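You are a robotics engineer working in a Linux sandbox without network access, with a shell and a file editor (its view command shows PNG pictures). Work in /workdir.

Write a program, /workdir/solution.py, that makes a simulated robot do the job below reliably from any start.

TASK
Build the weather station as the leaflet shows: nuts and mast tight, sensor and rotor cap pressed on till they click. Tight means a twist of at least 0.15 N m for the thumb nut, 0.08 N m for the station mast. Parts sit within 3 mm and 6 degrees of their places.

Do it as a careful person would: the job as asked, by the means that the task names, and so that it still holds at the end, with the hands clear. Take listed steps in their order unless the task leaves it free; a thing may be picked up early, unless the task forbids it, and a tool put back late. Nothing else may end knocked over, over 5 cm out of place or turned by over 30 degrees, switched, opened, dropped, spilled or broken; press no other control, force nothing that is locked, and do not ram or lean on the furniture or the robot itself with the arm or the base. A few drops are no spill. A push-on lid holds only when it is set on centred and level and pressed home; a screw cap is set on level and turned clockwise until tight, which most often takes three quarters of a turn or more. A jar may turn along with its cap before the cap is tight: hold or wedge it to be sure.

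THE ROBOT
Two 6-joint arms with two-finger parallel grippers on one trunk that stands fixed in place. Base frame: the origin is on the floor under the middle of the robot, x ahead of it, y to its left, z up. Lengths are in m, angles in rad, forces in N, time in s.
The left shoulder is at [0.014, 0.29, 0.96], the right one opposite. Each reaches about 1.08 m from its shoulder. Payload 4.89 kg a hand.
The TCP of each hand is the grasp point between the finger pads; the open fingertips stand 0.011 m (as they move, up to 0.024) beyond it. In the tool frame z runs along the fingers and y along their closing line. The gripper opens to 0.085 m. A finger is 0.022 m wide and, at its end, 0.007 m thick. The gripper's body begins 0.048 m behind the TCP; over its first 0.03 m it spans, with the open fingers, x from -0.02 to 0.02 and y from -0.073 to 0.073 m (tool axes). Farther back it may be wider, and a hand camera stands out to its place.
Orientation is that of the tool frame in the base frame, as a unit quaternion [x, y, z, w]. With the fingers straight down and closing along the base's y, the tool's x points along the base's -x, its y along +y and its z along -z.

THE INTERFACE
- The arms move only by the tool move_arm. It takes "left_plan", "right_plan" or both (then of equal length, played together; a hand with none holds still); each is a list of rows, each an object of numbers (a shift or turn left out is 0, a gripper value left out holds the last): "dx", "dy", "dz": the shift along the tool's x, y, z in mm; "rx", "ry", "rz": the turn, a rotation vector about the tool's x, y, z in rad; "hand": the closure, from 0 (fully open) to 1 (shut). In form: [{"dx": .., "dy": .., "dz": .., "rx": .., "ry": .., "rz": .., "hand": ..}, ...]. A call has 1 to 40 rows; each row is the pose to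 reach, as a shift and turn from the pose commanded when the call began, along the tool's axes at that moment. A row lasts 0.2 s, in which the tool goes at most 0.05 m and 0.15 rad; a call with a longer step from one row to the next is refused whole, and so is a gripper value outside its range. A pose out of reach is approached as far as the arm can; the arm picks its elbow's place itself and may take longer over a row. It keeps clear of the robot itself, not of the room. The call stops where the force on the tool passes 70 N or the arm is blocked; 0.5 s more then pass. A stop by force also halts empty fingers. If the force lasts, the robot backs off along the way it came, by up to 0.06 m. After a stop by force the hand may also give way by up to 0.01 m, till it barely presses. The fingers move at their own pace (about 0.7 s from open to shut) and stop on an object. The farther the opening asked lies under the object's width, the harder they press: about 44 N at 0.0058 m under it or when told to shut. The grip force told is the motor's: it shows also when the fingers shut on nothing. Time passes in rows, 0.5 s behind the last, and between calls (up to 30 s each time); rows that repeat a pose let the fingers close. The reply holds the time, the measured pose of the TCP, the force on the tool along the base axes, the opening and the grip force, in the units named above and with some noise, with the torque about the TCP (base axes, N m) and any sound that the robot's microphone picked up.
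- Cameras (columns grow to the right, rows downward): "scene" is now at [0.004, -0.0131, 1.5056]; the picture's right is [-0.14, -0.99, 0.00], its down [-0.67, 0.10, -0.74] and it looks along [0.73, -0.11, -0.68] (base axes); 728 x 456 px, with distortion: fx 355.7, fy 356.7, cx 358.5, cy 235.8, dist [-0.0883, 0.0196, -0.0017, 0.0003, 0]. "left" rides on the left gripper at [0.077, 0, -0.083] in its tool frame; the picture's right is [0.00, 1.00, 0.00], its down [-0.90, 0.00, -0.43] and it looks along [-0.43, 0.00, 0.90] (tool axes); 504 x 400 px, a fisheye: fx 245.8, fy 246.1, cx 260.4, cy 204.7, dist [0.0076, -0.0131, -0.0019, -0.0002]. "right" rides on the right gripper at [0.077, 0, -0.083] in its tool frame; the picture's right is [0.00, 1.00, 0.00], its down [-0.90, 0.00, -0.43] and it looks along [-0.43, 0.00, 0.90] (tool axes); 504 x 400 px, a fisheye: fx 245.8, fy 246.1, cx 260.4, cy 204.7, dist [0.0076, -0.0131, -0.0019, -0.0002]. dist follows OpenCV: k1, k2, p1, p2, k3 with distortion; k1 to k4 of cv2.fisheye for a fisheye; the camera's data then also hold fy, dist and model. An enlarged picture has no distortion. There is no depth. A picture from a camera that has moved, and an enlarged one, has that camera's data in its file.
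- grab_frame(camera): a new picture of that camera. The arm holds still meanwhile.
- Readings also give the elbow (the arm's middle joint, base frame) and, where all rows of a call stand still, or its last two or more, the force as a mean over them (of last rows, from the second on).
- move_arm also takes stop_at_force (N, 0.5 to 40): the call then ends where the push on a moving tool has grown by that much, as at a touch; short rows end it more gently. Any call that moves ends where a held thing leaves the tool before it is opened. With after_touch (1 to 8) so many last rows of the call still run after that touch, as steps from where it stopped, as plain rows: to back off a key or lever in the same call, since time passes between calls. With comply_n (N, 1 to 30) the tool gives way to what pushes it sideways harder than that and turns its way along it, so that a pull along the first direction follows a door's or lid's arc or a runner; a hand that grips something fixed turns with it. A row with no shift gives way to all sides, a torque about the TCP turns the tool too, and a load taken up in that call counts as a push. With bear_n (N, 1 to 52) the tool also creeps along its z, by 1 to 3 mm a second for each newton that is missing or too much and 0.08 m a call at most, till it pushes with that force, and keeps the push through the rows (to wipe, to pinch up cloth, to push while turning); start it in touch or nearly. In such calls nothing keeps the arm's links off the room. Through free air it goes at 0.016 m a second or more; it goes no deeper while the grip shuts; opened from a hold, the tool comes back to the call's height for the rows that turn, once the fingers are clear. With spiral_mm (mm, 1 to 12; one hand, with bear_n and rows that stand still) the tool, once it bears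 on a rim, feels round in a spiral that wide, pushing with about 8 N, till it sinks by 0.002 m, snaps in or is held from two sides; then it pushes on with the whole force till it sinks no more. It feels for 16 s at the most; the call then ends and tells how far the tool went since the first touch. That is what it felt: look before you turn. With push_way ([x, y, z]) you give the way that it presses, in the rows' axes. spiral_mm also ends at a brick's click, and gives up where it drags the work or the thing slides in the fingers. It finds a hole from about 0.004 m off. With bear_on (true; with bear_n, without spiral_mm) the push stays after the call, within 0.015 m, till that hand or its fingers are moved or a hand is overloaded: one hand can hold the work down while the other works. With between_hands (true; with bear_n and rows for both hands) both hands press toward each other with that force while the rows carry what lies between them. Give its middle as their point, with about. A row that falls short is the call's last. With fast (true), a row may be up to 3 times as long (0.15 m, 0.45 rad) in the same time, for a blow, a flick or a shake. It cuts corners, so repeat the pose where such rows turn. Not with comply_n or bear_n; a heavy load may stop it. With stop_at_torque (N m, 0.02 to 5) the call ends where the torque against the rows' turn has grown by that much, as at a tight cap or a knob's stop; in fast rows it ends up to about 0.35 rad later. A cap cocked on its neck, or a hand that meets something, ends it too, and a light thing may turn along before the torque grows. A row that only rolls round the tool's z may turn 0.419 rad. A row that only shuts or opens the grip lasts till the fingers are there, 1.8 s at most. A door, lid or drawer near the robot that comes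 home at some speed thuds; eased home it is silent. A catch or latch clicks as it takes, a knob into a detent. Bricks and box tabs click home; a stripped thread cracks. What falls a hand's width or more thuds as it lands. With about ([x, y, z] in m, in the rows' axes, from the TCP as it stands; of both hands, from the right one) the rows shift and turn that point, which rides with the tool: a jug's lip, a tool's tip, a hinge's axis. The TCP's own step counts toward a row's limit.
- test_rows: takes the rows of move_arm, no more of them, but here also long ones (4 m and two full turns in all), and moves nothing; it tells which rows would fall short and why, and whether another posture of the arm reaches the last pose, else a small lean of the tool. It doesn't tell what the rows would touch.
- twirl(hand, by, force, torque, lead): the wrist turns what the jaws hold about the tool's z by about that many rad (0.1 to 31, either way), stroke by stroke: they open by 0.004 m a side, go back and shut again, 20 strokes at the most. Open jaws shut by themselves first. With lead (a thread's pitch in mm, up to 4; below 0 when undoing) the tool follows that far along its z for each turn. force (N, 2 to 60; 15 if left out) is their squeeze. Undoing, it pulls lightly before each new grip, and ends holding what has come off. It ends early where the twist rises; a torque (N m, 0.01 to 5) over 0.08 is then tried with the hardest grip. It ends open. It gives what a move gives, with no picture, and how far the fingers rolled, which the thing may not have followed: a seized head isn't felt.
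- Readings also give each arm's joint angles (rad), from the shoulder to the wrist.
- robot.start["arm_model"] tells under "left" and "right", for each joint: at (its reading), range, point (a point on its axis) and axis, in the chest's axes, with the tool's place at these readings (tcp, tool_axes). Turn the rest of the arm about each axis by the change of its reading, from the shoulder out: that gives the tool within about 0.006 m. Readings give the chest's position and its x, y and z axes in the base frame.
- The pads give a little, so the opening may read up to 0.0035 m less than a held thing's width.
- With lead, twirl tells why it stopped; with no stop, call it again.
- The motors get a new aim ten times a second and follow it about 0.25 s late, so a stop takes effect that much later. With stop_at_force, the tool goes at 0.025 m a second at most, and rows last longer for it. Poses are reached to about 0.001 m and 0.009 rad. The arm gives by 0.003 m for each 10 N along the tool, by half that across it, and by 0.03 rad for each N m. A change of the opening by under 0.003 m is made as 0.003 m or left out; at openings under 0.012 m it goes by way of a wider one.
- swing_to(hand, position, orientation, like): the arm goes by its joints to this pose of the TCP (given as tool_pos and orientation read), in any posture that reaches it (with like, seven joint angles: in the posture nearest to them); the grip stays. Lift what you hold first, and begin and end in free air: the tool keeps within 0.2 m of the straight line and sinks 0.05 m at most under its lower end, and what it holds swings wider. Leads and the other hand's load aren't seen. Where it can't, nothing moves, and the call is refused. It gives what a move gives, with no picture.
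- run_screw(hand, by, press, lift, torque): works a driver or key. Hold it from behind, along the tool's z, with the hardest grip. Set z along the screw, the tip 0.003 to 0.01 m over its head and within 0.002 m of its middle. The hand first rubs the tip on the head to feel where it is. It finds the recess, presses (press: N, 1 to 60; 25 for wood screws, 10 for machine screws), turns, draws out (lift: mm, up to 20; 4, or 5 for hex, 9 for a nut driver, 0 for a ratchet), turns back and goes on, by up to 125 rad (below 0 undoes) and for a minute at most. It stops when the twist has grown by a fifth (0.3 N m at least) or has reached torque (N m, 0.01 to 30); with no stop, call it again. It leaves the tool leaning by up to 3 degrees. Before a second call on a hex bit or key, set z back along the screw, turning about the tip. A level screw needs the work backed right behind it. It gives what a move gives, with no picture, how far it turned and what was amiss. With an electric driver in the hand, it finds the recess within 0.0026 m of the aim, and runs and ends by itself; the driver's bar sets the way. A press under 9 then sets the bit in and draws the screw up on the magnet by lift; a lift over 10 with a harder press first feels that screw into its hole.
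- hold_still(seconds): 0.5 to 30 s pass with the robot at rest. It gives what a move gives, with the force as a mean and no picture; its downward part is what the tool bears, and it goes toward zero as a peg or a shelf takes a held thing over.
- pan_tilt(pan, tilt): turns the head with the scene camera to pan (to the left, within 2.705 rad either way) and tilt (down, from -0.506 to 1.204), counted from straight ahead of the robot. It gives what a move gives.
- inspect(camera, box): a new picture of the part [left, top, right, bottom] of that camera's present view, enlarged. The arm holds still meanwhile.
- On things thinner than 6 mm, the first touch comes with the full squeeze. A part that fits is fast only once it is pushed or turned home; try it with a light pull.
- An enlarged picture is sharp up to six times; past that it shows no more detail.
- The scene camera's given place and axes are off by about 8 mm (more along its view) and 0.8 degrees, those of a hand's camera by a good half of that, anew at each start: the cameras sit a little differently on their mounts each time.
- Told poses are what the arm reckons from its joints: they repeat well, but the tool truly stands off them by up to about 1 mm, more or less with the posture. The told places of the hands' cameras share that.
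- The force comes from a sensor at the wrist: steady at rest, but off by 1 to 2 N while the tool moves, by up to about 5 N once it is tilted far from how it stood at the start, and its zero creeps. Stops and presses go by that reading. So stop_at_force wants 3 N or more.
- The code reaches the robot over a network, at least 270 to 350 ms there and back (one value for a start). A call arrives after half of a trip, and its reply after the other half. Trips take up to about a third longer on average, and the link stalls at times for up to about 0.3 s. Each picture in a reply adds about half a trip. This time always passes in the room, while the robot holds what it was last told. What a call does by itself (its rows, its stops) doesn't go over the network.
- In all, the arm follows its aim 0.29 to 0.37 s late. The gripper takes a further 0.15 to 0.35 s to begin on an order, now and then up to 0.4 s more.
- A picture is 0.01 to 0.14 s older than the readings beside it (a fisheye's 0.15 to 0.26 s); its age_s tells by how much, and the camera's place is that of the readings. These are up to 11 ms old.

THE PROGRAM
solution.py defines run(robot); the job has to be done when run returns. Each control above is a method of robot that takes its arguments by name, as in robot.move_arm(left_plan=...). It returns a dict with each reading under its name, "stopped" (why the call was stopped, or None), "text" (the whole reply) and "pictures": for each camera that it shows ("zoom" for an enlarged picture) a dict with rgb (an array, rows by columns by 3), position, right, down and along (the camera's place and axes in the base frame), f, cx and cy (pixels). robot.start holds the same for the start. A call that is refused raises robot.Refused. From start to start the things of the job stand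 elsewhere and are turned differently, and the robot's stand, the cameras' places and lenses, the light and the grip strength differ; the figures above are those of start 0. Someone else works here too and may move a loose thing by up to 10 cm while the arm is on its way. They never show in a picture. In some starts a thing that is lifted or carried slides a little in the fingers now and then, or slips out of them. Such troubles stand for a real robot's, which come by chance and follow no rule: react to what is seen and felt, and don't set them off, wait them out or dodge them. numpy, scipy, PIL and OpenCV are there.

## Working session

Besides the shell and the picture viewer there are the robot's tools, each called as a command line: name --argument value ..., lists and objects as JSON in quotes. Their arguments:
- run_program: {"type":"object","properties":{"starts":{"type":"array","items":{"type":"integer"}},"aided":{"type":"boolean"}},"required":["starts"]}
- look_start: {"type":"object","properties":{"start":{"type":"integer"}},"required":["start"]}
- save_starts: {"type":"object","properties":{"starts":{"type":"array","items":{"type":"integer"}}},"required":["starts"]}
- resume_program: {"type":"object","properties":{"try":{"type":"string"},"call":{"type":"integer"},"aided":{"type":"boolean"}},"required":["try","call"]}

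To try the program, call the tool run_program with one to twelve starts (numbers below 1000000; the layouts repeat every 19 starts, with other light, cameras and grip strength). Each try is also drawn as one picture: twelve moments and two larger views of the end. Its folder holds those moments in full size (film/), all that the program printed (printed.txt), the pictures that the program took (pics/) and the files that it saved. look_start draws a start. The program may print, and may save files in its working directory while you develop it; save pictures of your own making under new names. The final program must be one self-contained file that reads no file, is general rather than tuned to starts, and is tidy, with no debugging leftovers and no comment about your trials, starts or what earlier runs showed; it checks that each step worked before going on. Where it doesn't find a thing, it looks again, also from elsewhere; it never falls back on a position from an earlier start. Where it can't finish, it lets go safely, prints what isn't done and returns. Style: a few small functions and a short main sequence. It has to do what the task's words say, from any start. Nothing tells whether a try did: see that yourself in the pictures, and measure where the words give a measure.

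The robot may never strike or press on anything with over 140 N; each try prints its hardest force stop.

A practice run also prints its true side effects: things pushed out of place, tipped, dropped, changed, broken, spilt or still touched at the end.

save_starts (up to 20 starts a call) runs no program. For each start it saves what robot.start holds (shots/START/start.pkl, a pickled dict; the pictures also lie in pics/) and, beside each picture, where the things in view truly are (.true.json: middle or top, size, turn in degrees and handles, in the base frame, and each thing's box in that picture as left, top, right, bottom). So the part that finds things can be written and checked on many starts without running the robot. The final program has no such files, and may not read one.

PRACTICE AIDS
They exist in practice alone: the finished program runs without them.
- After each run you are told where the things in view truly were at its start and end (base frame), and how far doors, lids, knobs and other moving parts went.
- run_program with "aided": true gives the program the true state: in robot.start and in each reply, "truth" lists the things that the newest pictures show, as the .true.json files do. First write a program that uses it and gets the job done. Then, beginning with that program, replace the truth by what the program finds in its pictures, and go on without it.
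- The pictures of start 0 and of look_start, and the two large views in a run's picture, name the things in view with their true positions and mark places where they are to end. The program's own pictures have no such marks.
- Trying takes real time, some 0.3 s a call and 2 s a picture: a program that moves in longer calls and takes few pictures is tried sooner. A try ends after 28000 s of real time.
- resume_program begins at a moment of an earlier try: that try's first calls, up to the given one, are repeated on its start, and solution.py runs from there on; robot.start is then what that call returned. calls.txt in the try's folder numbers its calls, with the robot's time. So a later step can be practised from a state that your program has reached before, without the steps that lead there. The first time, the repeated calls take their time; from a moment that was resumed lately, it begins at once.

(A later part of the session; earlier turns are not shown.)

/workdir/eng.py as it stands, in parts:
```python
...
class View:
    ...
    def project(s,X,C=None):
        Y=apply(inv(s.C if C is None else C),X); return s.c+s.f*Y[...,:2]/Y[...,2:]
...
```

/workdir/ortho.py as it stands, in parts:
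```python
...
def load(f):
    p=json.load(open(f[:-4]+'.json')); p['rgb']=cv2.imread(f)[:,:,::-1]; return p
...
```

run_program --starts '[33,34,35,36,37,57]' --aided true

```text
start 33: the program ran to its end; ended at 87 s after 46 calls; force stops 0; side effects: none; picture: runs/018_start33/film.png
truly, at the start (base frame, m): station foot middle [0.839, -0.07, 0.802], turned 83.0 degrees; shield louvre middle [0.673, 0.037, 0.747], turned -98.0 degrees; shield louvre middle [0.979, -0.072, 0.747], turned 95.0 degrees; shield roof middle [1.067, 0.1, 0.753], turned -70.0 degrees; shield spacer middle [0.811, 0.068, 0.748], turned -169.0 degrees; shield spacer middle [0.93, 0.065, 0.748], turned -53.0 degrees; shield spacer middle [0.744, 0.024, 0.748], turned 172.0 degrees; shield spacer middle [0.873, 0.073, 0.748], turned -22.0 degrees; shield spacer middle [0.831, 0.186, 0.756], turned 152.0 degrees; shield spacer middle [0.734, -0.061, 0.748], turned 48.0 degrees; wind vane middle [0.973, -0.229, 0.754], turned 115.0 degrees; spindle collar middle [0.733, -0.253, 0.749], turned 17.0 degrees; rotor hub middle [0.689, -0.187, 0.748], turned -128.0 degrees; wind cup middle [0.857, -0.291, 0.747], turned -164.0 degrees; wind cup middle [0.649, -0.375, 0.748], turned 82.0 degrees; wind cup middle [0.772, -0.215, 0.747], turned -91.0 degrees
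truly, at the end (base frame, m): station foot middle [0.839, -0.07, 0.802], turned 83.0 degrees; shield louvre middle [0.673, 0.037, 0.747], turned -98.0 degrees; shield louvre middle [0.979, -0.072, 0.747], turned 95.0 degrees; shield roof middle [1.067, 0.1, 0.753], turned -70.0 degrees; shield spacer middle [0.811, 0.068, 0.748], turned -169.0 degrees; shield spacer middle [0.93, 0.065, 0.748], turned -53.0 degrees; shield spacer middle [0.744, 0.024, 0.748], turned 172.0 degrees; shield spacer middle [0.873, 0.073, 0.748], turned -22.0 degrees; shield spacer middle [0.831, 0.186, 0.756], turned 152.0 degrees; shield spacer middle [0.734, -0.061, 0.748], turned 48.0 degrees; wind vane middle [0.973, -0.229, 0.754], turned 115.0 degrees; spindle collar middle [0.733, -0.253, 0.749], turned 17.0 degrees; rotor hub middle [0.689, -0.187, 0.748], turned -128.0 degrees; wind cup middle [0.857, -0.291, 0.747], turned -164.0 degrees; wind cup middle [0.649, -0.375, 0.748], turned 82.0 degrees; wind cup middle [0.772, -0.215, 0.747], turned -91.0 degrees

start 34: the program ran to its end; ended at 91 s after 48 calls; force stops 0; side effects: none; picture: runs/018_start34/film.png
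truly, at the start (base frame, m): station foot middle [0.784, -0.153, 0.802], turned -90.0 degrees; shield louvre middle [0.654, 0.059, 0.747], turned -84.0 degrees; shield louvre middle [0.649, -0.134, 0.747], turned 66.0 degrees; shield roof middle [0.844, 0.066, 0.753], turned 172.0 degrees; shield spacer middle [0.647, 0.27, 0.748], turned 20.0 degrees; shield spacer middle [0.978, 0.177, 0.748], turned -1.0 degrees; shield spacer middle [0.985, 0.328, 0.748], turned 102.0 degrees; shield spacer middle [0.844, 0.006, 0.748], turned 29.0 degrees; shield spacer middle [0.737, -0.011, 0.748], turned 23.0 degrees; wind vane middle [0.936, -0.192, 0.754], turned 149.0 degrees; spindle collar middle [0.682, -0.36, 0.749], turned 95.0 degrees; rotor hub middle [0.666, -0.465, 0.748], turned -72.0 degrees; wind cup middle [0.65, -0.34, 0.747], turned 59.0 degrees; wind cup middle [0.986, -0.461, 0.747], turned 56.0 degrees; wind cup middle [0.914, -0.47, 0.749], turned 65.0 degrees; air sensor middle [0.655, 0.171, 0.748], turned 3.0 degrees
truly, at the end (base frame, m): station foot middle [0.784, -0.153, 0.802], turned -90.0 degrees; shield louvre middle [0.654, 0.059, 0.747], turned -84.0 degrees; shield louvre middle [0.649, -0.134, 0.747], turned 66.0 degrees; shield roof middle [0.844, 0.066, 0.753], turned 172.0 degrees; shield spacer middle [0.647, 0.27, 0.748], turned 20.0 degrees; shield spacer middle [0.93, -0.036, 0.748], turned -94.0 degrees; shield spacer middle [0.978, 0.177, 0.748], turned -1.0 degrees; shield spacer middle [0.985, 0.328, 0.748], turned 102.0 degrees; shield spacer middle [0.844, 0.006, 0.748], turned 29.0 degrees; shield spacer middle [0.737, -0.011, 0.748], turned 23.0 degrees; wind vane middle [0.936, -0.192, 0.754], turned 149.0 degrees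; spindle collar middle [0.682, -0.36, 0.749], turned 95.0 degrees; rotor hub middle [0.666, -0.465, 0.748], turned -72.0 degrees; wind cup middle [0.65, -0.34, 0.747], turned 59.0 degrees; wind cup middle [0.986, -0.461, 0.747], turned 56.0 degrees; wind cup middle [0.914, -0.47, 0.749], turned 65.0 degrees

start 35: the program ran to its end; ended at 89 s after 48 calls; force stops 0; side effects: none; picture: runs/018_start35/film.png
truly, at the start (base frame, m): station foot middle [0.79, -0.235, 0.802], turned 13.0 degrees; shield louvre middle [0.737, -0.077, 0.747], turned -82.0 degrees; shield louvre middle [0.869, -0.087, 0.747], turned 150.0 degrees; shield roof middle [1.009, 0.029, 0.753], turned 93.0 degrees; shield spacer middle [0.94, 0.014, 0.747], turned -159.0 degrees; shield spacer middle [0.948, 0.211, 0.748], turned 86.0 degrees; shield spacer middle [0.837, 0.004, 0.747], turned 176.0 degrees; shield spacer middle [0.886, 0.053, 0.756], turned 151.0 degrees; shield spacer middle [0.841, 0.21, 0.748], turned 124.0 degrees; shield spacer middle [0.889, 0.103, 0.756], turned -92.0 degrees; wind vane middle [0.998, -0.35, 0.754], turned -111.0 degrees; spindle collar middle [0.763, -0.73, 0.749], turned -96.0 degrees; rotor hub middle [0.9, -0.374, 0.748], turned 122.0 degrees; wind cup middle [0.688, -0.526, 0.747], turned 108.0 degrees; wind cup middle [0.954, -0.694, 0.748], turned -119.0 degrees; wind cup middle [0.799, -0.373, 0.747], turned -56.0 degrees
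truly, at the end (base frame, m): station foot middle [0.79, -0.235, 0.802], turned 13.0 degrees; shield louvre middle [0.737, -0.077, 0.747], turned -82.0 degrees; shield louvre middle [0.869, -0.087, 0.747], turned 150.0 degrees; shield roof middle [1.009, 0.029, 0.753], turned 93.0 degrees; shield spacer middle [0.94, 0.014, 0.747], turned -159.0 degrees; shield spacer middle [0.948, 0.211, 0.748], turned 86.0 degrees; shield spacer middle [0.837, 0.004, 0.747], turned 176.0 degrees; shield spacer middle [0.886, 0.053, 0.756], turned 151.0 degrees; shield spacer middle [0.841, 0.21, 0.748], turned 124.0 degrees; shield spacer middle [0.889, 0.103, 0.756], turned -92.0 degrees; wind vane middle [0.998, -0.35, 0.754], turned -111.0 degrees; spindle collar middle [0.763, -0.73, 0.749], turned -96.0 degrees; rotor hub middle [0.9, -0.374, 0.748], turned 122.0 degrees; wind cup middle [0.688, -0.526, 0.747], turned 108.0 degrees; wind cup middle [0.954, -0.694, 0.748], turned -119.0 degrees; wind cup middle [0.799, -0.373, 0.747], turned -56.0 degrees

start 36: the program ran to its end; ended at 90 s after 48 calls; force stops 0; side effects: none; picture: runs/018_start36/film.png
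truly, at the start (base frame, m): station foot middle [0.849, -0.197, 0.802], turned -92.0 degrees; shield louvre middle [0.693, 0.003, 0.747], turned -82.0 degrees; shield louvre middle [0.691, -0.154, 0.747], turned 34.0 degrees; shield roof middle [0.899, -0.029, 0.753], turned 44.0 degrees; shield spacer middle [0.789, 0.039, 0.748], turned 29.0 degrees; shield spacer middle [0.983, 0.26, 0.748], turned -73.0 degrees; shield spacer middle [0.656, 0.289, 0.748], turned -27.0 degrees; shield spacer middle [0.824, 0.186, 0.756], turned 21.0 degrees; shield spacer middle [0.904, 0.159, 0.748], turned -65.0 degrees; shield spacer middle [0.84, 0.068, 0.747], turned -167.0 degrees; wind vane middle [1.004, -0.454, 0.754], turned -101.0 degrees; spindle collar middle [0.875, -0.537, 0.757], turned 82.0 degrees; rotor hub middle [0.919, -0.353, 0.748], turned -22.0 degrees; wind cup middle [0.791, -0.631, 0.748], turned 154.0 degrees; wind cup middle [0.691, -0.596, 0.748], turned 77.0 degrees; wind cup middle [0.726, -0.273, 0.748], turned -42.0 degrees
truly, at the end (base frame, m): station foot middle [0.849, -0.197, 0.802], turned -92.0 degrees; shield louvre middle [0.693, 0.003, 0.747], turned -82.0 degrees; shield louvre middle [0.691, -0.154, 0.747], turned 34.0 degrees; shield roof middle [0.899, -0.029, 0.753], turned 44.0 degrees; shield spacer middle [0.789, 0.039, 0.748], turned 29.0 degrees; shield spacer middle [0.983, 0.26, 0.748], turned -73.0 degrees; shield spacer middle [0.656, 0.289, 0.748], turned -27.0 degrees; shield spacer middle [0.824, 0.186, 0.756], turned 21.0 degrees; shield spacer middle [0.904, 0.159, 0.748], turned -65.0 degrees; shield spacer middle [0.84, 0.068, 0.747], turned -167.0 degrees; wind vane middle [1.004, -0.454, 0.754],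 turned -101.0 degrees; spindle collar middle [0.875, -0.537, 0.757], turned 82.0 degrees; rotor hub middle [0.919, -0.353, 0.748], turned -22.0 degrees; wind cup middle [0.791, -0.631, 0.748], turned 154.0 degrees; wind cup middle [0.691, -0.596, 0.748], turned 77.0 degrees; wind cup middle [0.726, -0.273, 0.748], turned -42.0 degrees

start 37: the program ran to its end; ended at 80 s after 43 calls; force stops 0; side effects: none; picture: runs/018_start37/film.png
truly, at the start (base frame, m): station foot middle [0.919, -0.241, 0.802], turned 160.0 degrees; shield louvre middle [0.644, 0.259, 0.747], turned -99.0 degrees; shield louvre middle [0.724, -0.216, 0.747], turned 102.0 degrees; shield roof middle [0.941, 0.036, 0.753], turned 4.0 degrees; shield spacer middle [0.768, 0.267, 0.748], turned -77.0 degrees; shield spacer middle [0.792, -0.211, 0.748], turned -17.0 degrees; shield spacer middle [0.652, 0.016, 0.748], turned -150.0 degrees; shield spacer middle [0.746, 0.162, 0.756], turned 14.0 degrees; shield spacer middle [0.822, -0.04, 0.748], turned -111.0 degrees; shield spacer middle [1.047, 0.057, 0.748], turned -132.0 degrees; wind vane middle [0.901, -0.537, 0.76], turned -176.0 degrees; spindle collar middle [0.773, -0.313, 0.749], turned -136.0 degrees; rotor hub middle [0.945, -0.385, 0.748], turned -151.0 degrees; wind cup middle [0.955, -0.472, 0.748], turned 39.0 degrees; wind cup middle [0.861, -0.671, 0.747], turned 27.0 degrees; wind cup middle [0.975, -0.605, 0.747], turned 92.0 degrees
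truly, at the end (base frame, m): station foot middle [0.919, -0.241, 0.802], turned 160.0 degrees; shield louvre middle [0.644, 0.259, 0.747], turned -99.0 degrees; shield louvre middle [0.724, -0.216, 0.747], turned 102.0 degrees; shield roof middle [0.941, 0.036, 0.753], turned 4.0 degrees; shield spacer middle [0.768, 0.267, 0.748], turned -77.0 degrees; shield spacer middle [0.792, -0.211, 0.748], turned -17.0 degrees; shield spacer middle [0.652, 0.016, 0.748], turned -150.0 degrees; shield spacer middle [0.746, 0.162, 0.756], turned 14.0 degrees; shield spacer middle [0.822, -0.04, 0.748], turned -111.0 degrees; wind vane middle [0.901, -0.537, 0.76], turned -176.0 degrees; spindle collar middle [0.773, -0.313, 0.749], turned -136.0 degrees; rotor hub middle [0.945, -0.385, 0.748], turned -151.0 degrees; wind cup middle [0.955, -0.472, 0.748], turned 39.0 degrees; wind cup middle [0.861, -0.671, 0.747], turned 27.0 degrees; wind cup middle [0.975, -0.605, 0.747], turned 92.0 degrees; air sensor middle [0.85, -0.1, 0.748], turned 80.0 degrees

start 57: the program ran to its end; ended at 91 s after 48 calls; force stops 0; side effects: none; picture: runs/018_start57/film.png
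truly, at the start (base frame, m): station foot middle [0.877, -0.193, 0.802], turned 4.0 degrees; shield louvre middle [0.716, -0.094, 0.747], turned -63.0 degrees; shield louvre middle [0.786, 0.075, 0.747], turned -165.0 degrees; shield roof middle [0.906, -0.068, 0.753], turned 163.0 degrees; shield spacer middle [0.654, 0.22, 0.748], turned -5.0 degrees; shield spacer middle [0.674, 0.137, 0.748], turned -108.0 degrees; shield spacer middle [0.695, 0.072, 0.748], turned 75.0 degrees; shield spacer middle [0.96, 0.329, 0.748], turned -37.0 degrees; shield spacer middle [0.801, -0.103, 0.748], turned 88.0 degrees; shield spacer middle [0.913, 0.021, 0.748], turned -134.0 degrees; wind vane middle [0.988, -0.43, 0.754], turned 120.0 degrees; spindle collar middle [0.638, -0.512, 0.749], turned 122.0 degrees; rotor hub middle [0.785, -0.629, 0.748], turned 140.0 degrees; wind cup middle [0.657, -0.436, 0.748], turned 53.0 degrees; wind cup middle [0.757, -0.432, 0.756], turned 144.0 degrees; wind cup middle [0.651, -0.268, 0.747], turned 112.0 degrees
truly, at the end (base frame, m): station foot middle [0.877, -0.193, 0.802], turned 4.0 degrees; shield louvre middle [0.716, -0.094, 0.747], turned -63.0 degrees; shield louvre middle [0.786, 0.075, 0.747], turned -165.0 degrees; shield roof middle [0.906, -0.068, 0.753], turned 163.0 degrees; shield spacer middle [0.654, 0.22, 0.748], turned -5.0 degrees; shield spacer middle [0.674, 0.137, 0.748], turned -108.0 degrees; shield spacer middle [0.695, 0.072, 0.748], turned 75.0 degrees; shield spacer middle [0.96, 0.329, 0.748], turned -37.0 degrees; shield spacer middle [0.801, -0.103, 0.748], turned 88.0 degrees; shield spacer middle [0.913, 0.021, 0.748], turned -134.0 degrees; wind vane middle [0.988, -0.43, 0.754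], turned 120.0 degrees; spindle collar middle [0.638, -0.512, 0.749], turned 122.0 degrees; rotor hub middle [0.785, -0.629, 0.748], turned 140.0 degrees; wind cup middle [0.657, -0.436, 0.748], turned 53.0 degrees; wind cup middle [0.757, -0.432, 0.756], turned 144.0 degrees; wind cup middle [0.651, -0.268, 0.747], turned 112.0 degrees
```

```bash
cd /workdir
ls runs | tail -20; df -h /workdir | tail -1
```

```text
015_start19
016_start21
017_start20
017_start22
017_start23
017_start24
017_start25
017_start26
017_start27
017_start28
017_start29
017_start30
017_start31
017_start32
018_start33
018_start34
018_start35
018_start36
018_start37
018_start57
/dev/vda        252G  2.2G   79G   3% /
```

```bash
cd /workdir && cat > data.py <<'EOF'
import pickle,glob,cv2,numpy as np
RUNS=sorted(glob.glob('/workdir/runs/01[678]_start*/log.pkl'),key=lambda f:int(f.split('start')[1].split('/')[0])%19)
def survey(k):
    L=pickle.load(open(RUNS[k],'rb'))
    for e in L: e['pic']['rgb']=cv2.imdecode(e['pic']['rgb'],1)
    return L
def truth(L):
    out=[]
    for e in L:
        for t in e['truth']:
            if not any(t['name']==u['name'] and t['centre']==u['centre'] for u in out): out.append(t)
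    return out
EOF
cat > col.py <<'EOF'
from data import *
from eng import View
import collections
try:
    import matplotlib; print('mpl')
except Exception as e: print(e)
S=collections.defaultdict(list)
for k in range(19):
    L=survey(k); T=truth(L); line=''
    for side in('right','left'):
        E=[e for e in L if e['side']==side and e['name']=='tile']
        med=np.array([np.median(e['pic']['rgb'][150:400,100:400].reshape(-1,3),0) for e in E]); ref=np.median(med,0)
        line+=f' {side} {ref} '
        for e in E:
            V=View(e['pic']); im=cv2.GaussianBlur(V.rgb.astype(np.float32),(0,0),1.2); lg=np.log((im+4)/(ref+4))
            f=np.dstack([lg[...,0]-lg[...,1],lg[...,2]-lg[...,1],lg[...,1]])
            S['table'].append(f[200:400:16,100:400:16].reshape(-1,3))
            for t in T:
                c=np.array(t['centre']); c[2]=t['foot_top_z'][1]
                if 'foot' in t['name']: a=np.radians(t['yaw']); c=c+0.045*np.array([-np.sin(a),np.cos(a),0]); c[2]=.754
                if 'louvre' in t['name'] or 'roof' in t['name']: a=np.radians(t['yaw']); c=c+0.022*np.array([np.cos(a),np.sin(a),0]); c[2]=.754
                if 'cup' in t['name']: a=np.radians(t['yaw']); c=c+0.015*np.array([np.cos(a),np.sin(a),0]); c[2]=.754
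                if 'vane' in t['name']: a=np.radians(t['yaw']); c=c+0.014*np.array([np.cos(a),np.sin(a),0]); c[2]-=.01
                u,v=V.project(c).astype(int)
                if 15<u<490 and 15<v<490:
                    w=f[v-9:v+10,u-9:u+10].reshape(-1,3); d=np.hypot(w[:,0],w[:,1]); S[t['name']].append(w[d>=np.quantile(d,.7)][::12])
    print(k,line)
im=np.full((900,1800,3),255,np.uint8)
cols={'table':(40,80,140),'station foot':(0,140,0),'shield louvre':(255,0,255),'shield roof':(255,100,0),'shield spacer':(130,130,130),'wind vane':(0,90,255),'spindle collar':(0,150,150),'rotor hub':(0,0,0),'wind cup':(0,220,255),'air sensor':(0,0,255)}
for n,v in S.items():
    v=np.vstack(v); print(n,len(v),np.round(np.quantile(v,[.05,.5,.95],axis=0).T,2).tolist())
    for a,b,l in v[::1+len(v)//2500]:
        cv2.circle(im,(int(450+a*400),int(330-b*330)),2,cols[n],-1); cv2.circle(im,(int(1400+(b-a)*300),int(450-l*280)),2,cols[n],-1)
cv2.imwrite('tmp/a.png',im)
EOF
python3 col.py
```

```text
No module named 'matplotlib'
0  right [86.5 74.  60. ]  left [107.   84.5  69. ] 
1  right [94. 75. 59.]  left [110.  87.  69.] 
2  right [70.5 57.5 44.5]  left [92.5 69.5 51. ] 
3  right [80.5 61.  46. ]  left [96.5 68.5 47.5] 
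4  right [83.5 72.5 60. ]  left [94.5 79.  61. ] 
5  right [112.   94.   74.5]  left [113.5  93.5  74. ] 
6  right [77.5 61.5 48.5]  left [109.   83.5  65. ] 
7  right [69.  50.5 36.5]  left [108.5  77.5  55. ] 
8  right [69.5 56.5 44. ]  left [90.  72.5 58. ] 
9  right [110.5  79.   56.5]  left [139.  100.   71.5] 
10  right [81. 66. 54.]  left [97.  79.  65.5] 
11  right [93.  83.5 67. ]  left [107.   87.   65.5] 
12  right [66.5 51.5 39.5]  left [83.5 67.5 54.5] 
13  right [76.5 59.5 45.5]  left [92.5  70.25 57.  ] 
14  right [103.   83.5  64.5]  left [107.   88.5  72. ] 
15  right [84.5 67.5 50.5]  left [103.5  82.   63.5] 
16  right [89.  66.5 48. ]  left [92.  71.5 51.5] 
17  right [90.5 75.  62. ]  left [105.  83.  68.] 
18  right [74.  60.5 46.5]  left [89.  77.5 63.5] 
table 46930 [[-0.27, 0.01, 0.07], [-0.19, 0.0, 0.16], [-0.35, -0.01, 0.5]]
station foot 250 [[-0.5, -0.45, -0.4], [0.0, 0.05, 0.11], [-0.2, 0.05, 0.19]]
shield roof 250 [[-0.55, -0.52, -0.47], [0.4, 0.43, 0.46], [0.28, 0.4, 0.53]]
shield spacer 1660 [[-0.28, -0.24, -0.19], [0.22, 0.25, 0.29], [-1.3, -0.05, 0.14]]
shield louvre 500 [[-0.27, -0.21, -0.18], [0.16, 0.19, 0.24], [0.69, 0.86, 0.97]]
wind cup 750 [[-0.01, 0.05, 0.12], [-1.49, -1.1, -0.77], [-0.22, 0.07, 0.37]]
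spindle collar 240 [[-0.05, 0.05, 0.32], [-1.14, -0.77, -0.59], [-0.91, 0.16, 0.62]]
rotor hub 240 [[-0.27, -0.21, -0.18], [0.22, 0.25, 0.31], [-0.87, -0.31, -0.09]]
wind vane 260 [[0.32, 0.4, 0.72], [-0.67, -0.35, -0.22], [-1.4, -0.03, 0.46]]
air sensor 20 [[0.63, 0.67, 0.8], [-0.01, 0.06, 0.11], [-0.78, -0.37, -0.04]]
```

View /workdir/tmp/a.png

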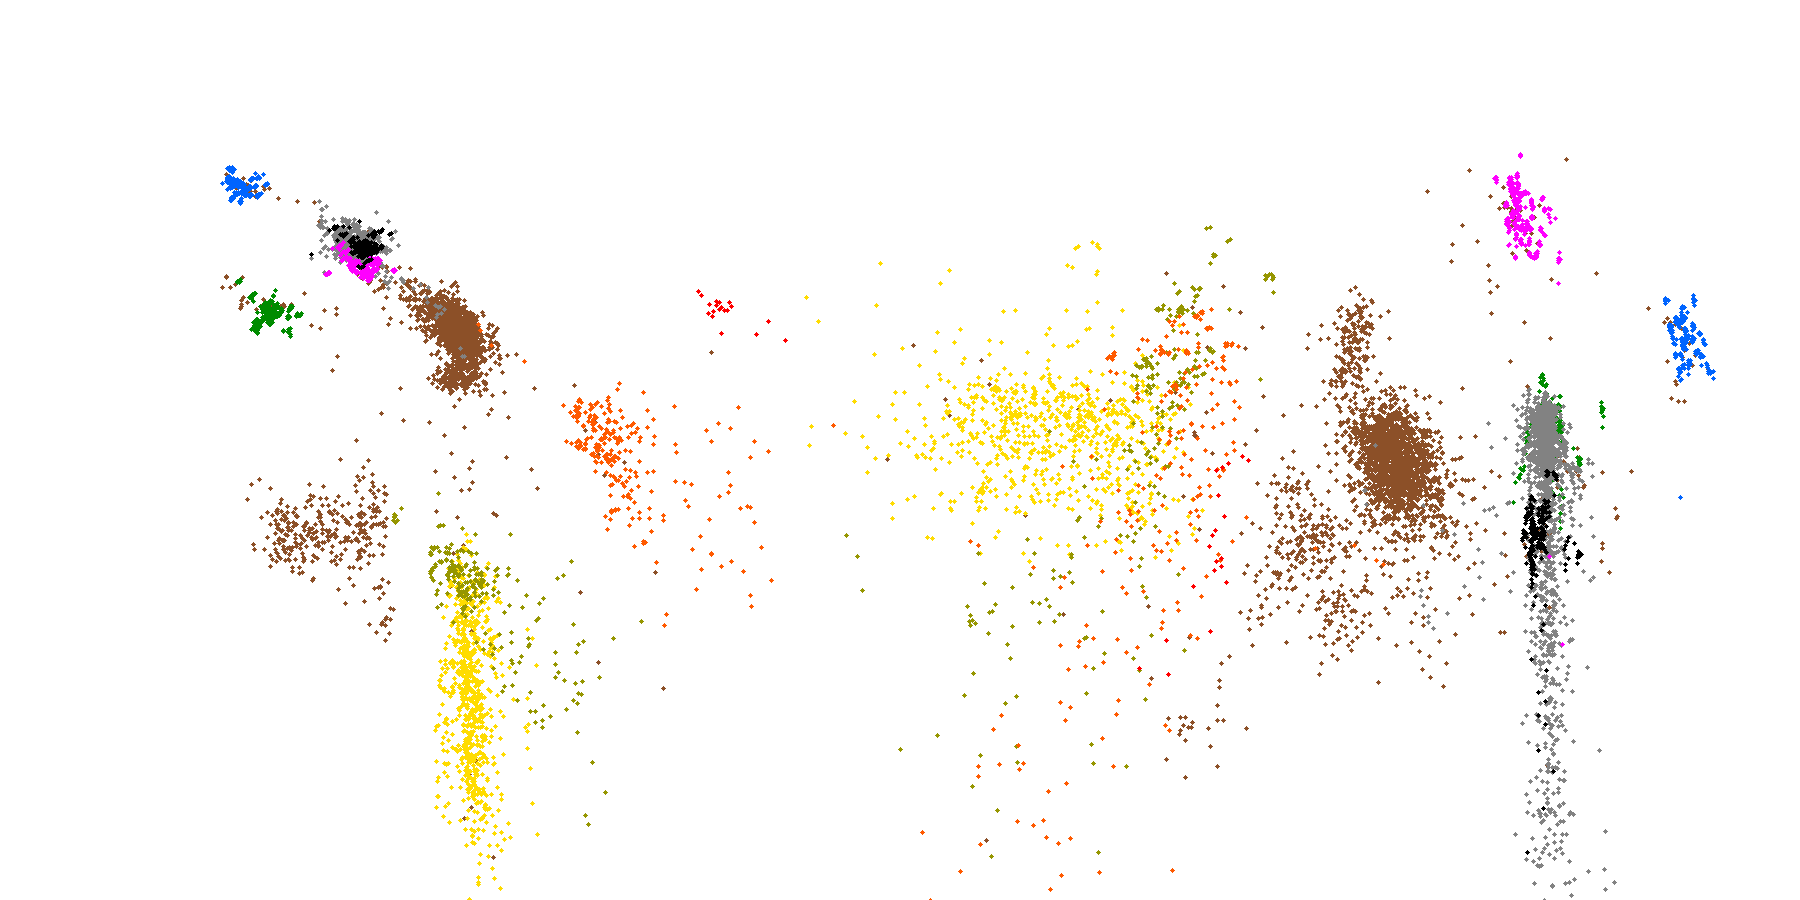

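```bash
cd /workdir && ls -la && wc -l *.py
```

```text
total 100
drwxr-xr-x  7 agent agent 4096 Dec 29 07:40 .
drwxr-xr-x 22 root  root  4096 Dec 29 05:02 ..
-rw-r--r--  1 agent agent 2876 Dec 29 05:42 calib0.py
-rw-r--r--  1 agent agent 2188 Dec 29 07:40 col.py
-rw-r--r--  1 agent agent 3484 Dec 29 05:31 core0.py
-rw-r--r--  1 agent agent  470 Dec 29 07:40 data.py
-rw-r--r--  1 agent agent 4053 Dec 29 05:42 eng.py
-rw-r--r--  1 agent agent 2071 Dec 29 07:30 exp.py
-rw-r--r--  1 agent agent 3614 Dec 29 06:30 explib.py
-rw-r--r--  1 agent agent 1116 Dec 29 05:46 g.py
-rw-r--r--  1 agent agent 3266 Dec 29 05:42 models.py
-rw-r--r--  1 agent agent  433 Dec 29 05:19 mont.py
-rw-r--r--  1 agent agent 1024 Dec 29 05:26 ortho.py
drwxr-xr-x  2 agent agent 4096 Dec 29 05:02 pics
drwxr-xr-x 53 agent agent 4096 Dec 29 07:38 runs
-rw-r--r--  1 agent agent  944 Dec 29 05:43 sf2.py
-rw-r--r--  1 agent agent 3161 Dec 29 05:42 shapefit.py
drwxr-xr-x 21 agent agent 4096 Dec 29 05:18 shots
-rw-r--r--  1 agent agent 9169 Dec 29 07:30 solution.py
drwxr-xr-x  3 agent agent 4096 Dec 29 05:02 start0
drwxr-xr-x  2 agent agent 4096 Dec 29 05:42 tmp
   35 calib0.py
   34 col.py
   58 core0.py
   12 data.py
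   68 eng.py
   31 exp.py
   56 explib.py
   15 g.py
   21 models.py
   10 mont.py
   21 ortho.py
   13 sf2.py
   52 shapefit.py
  145 solution.py
  571 total
```

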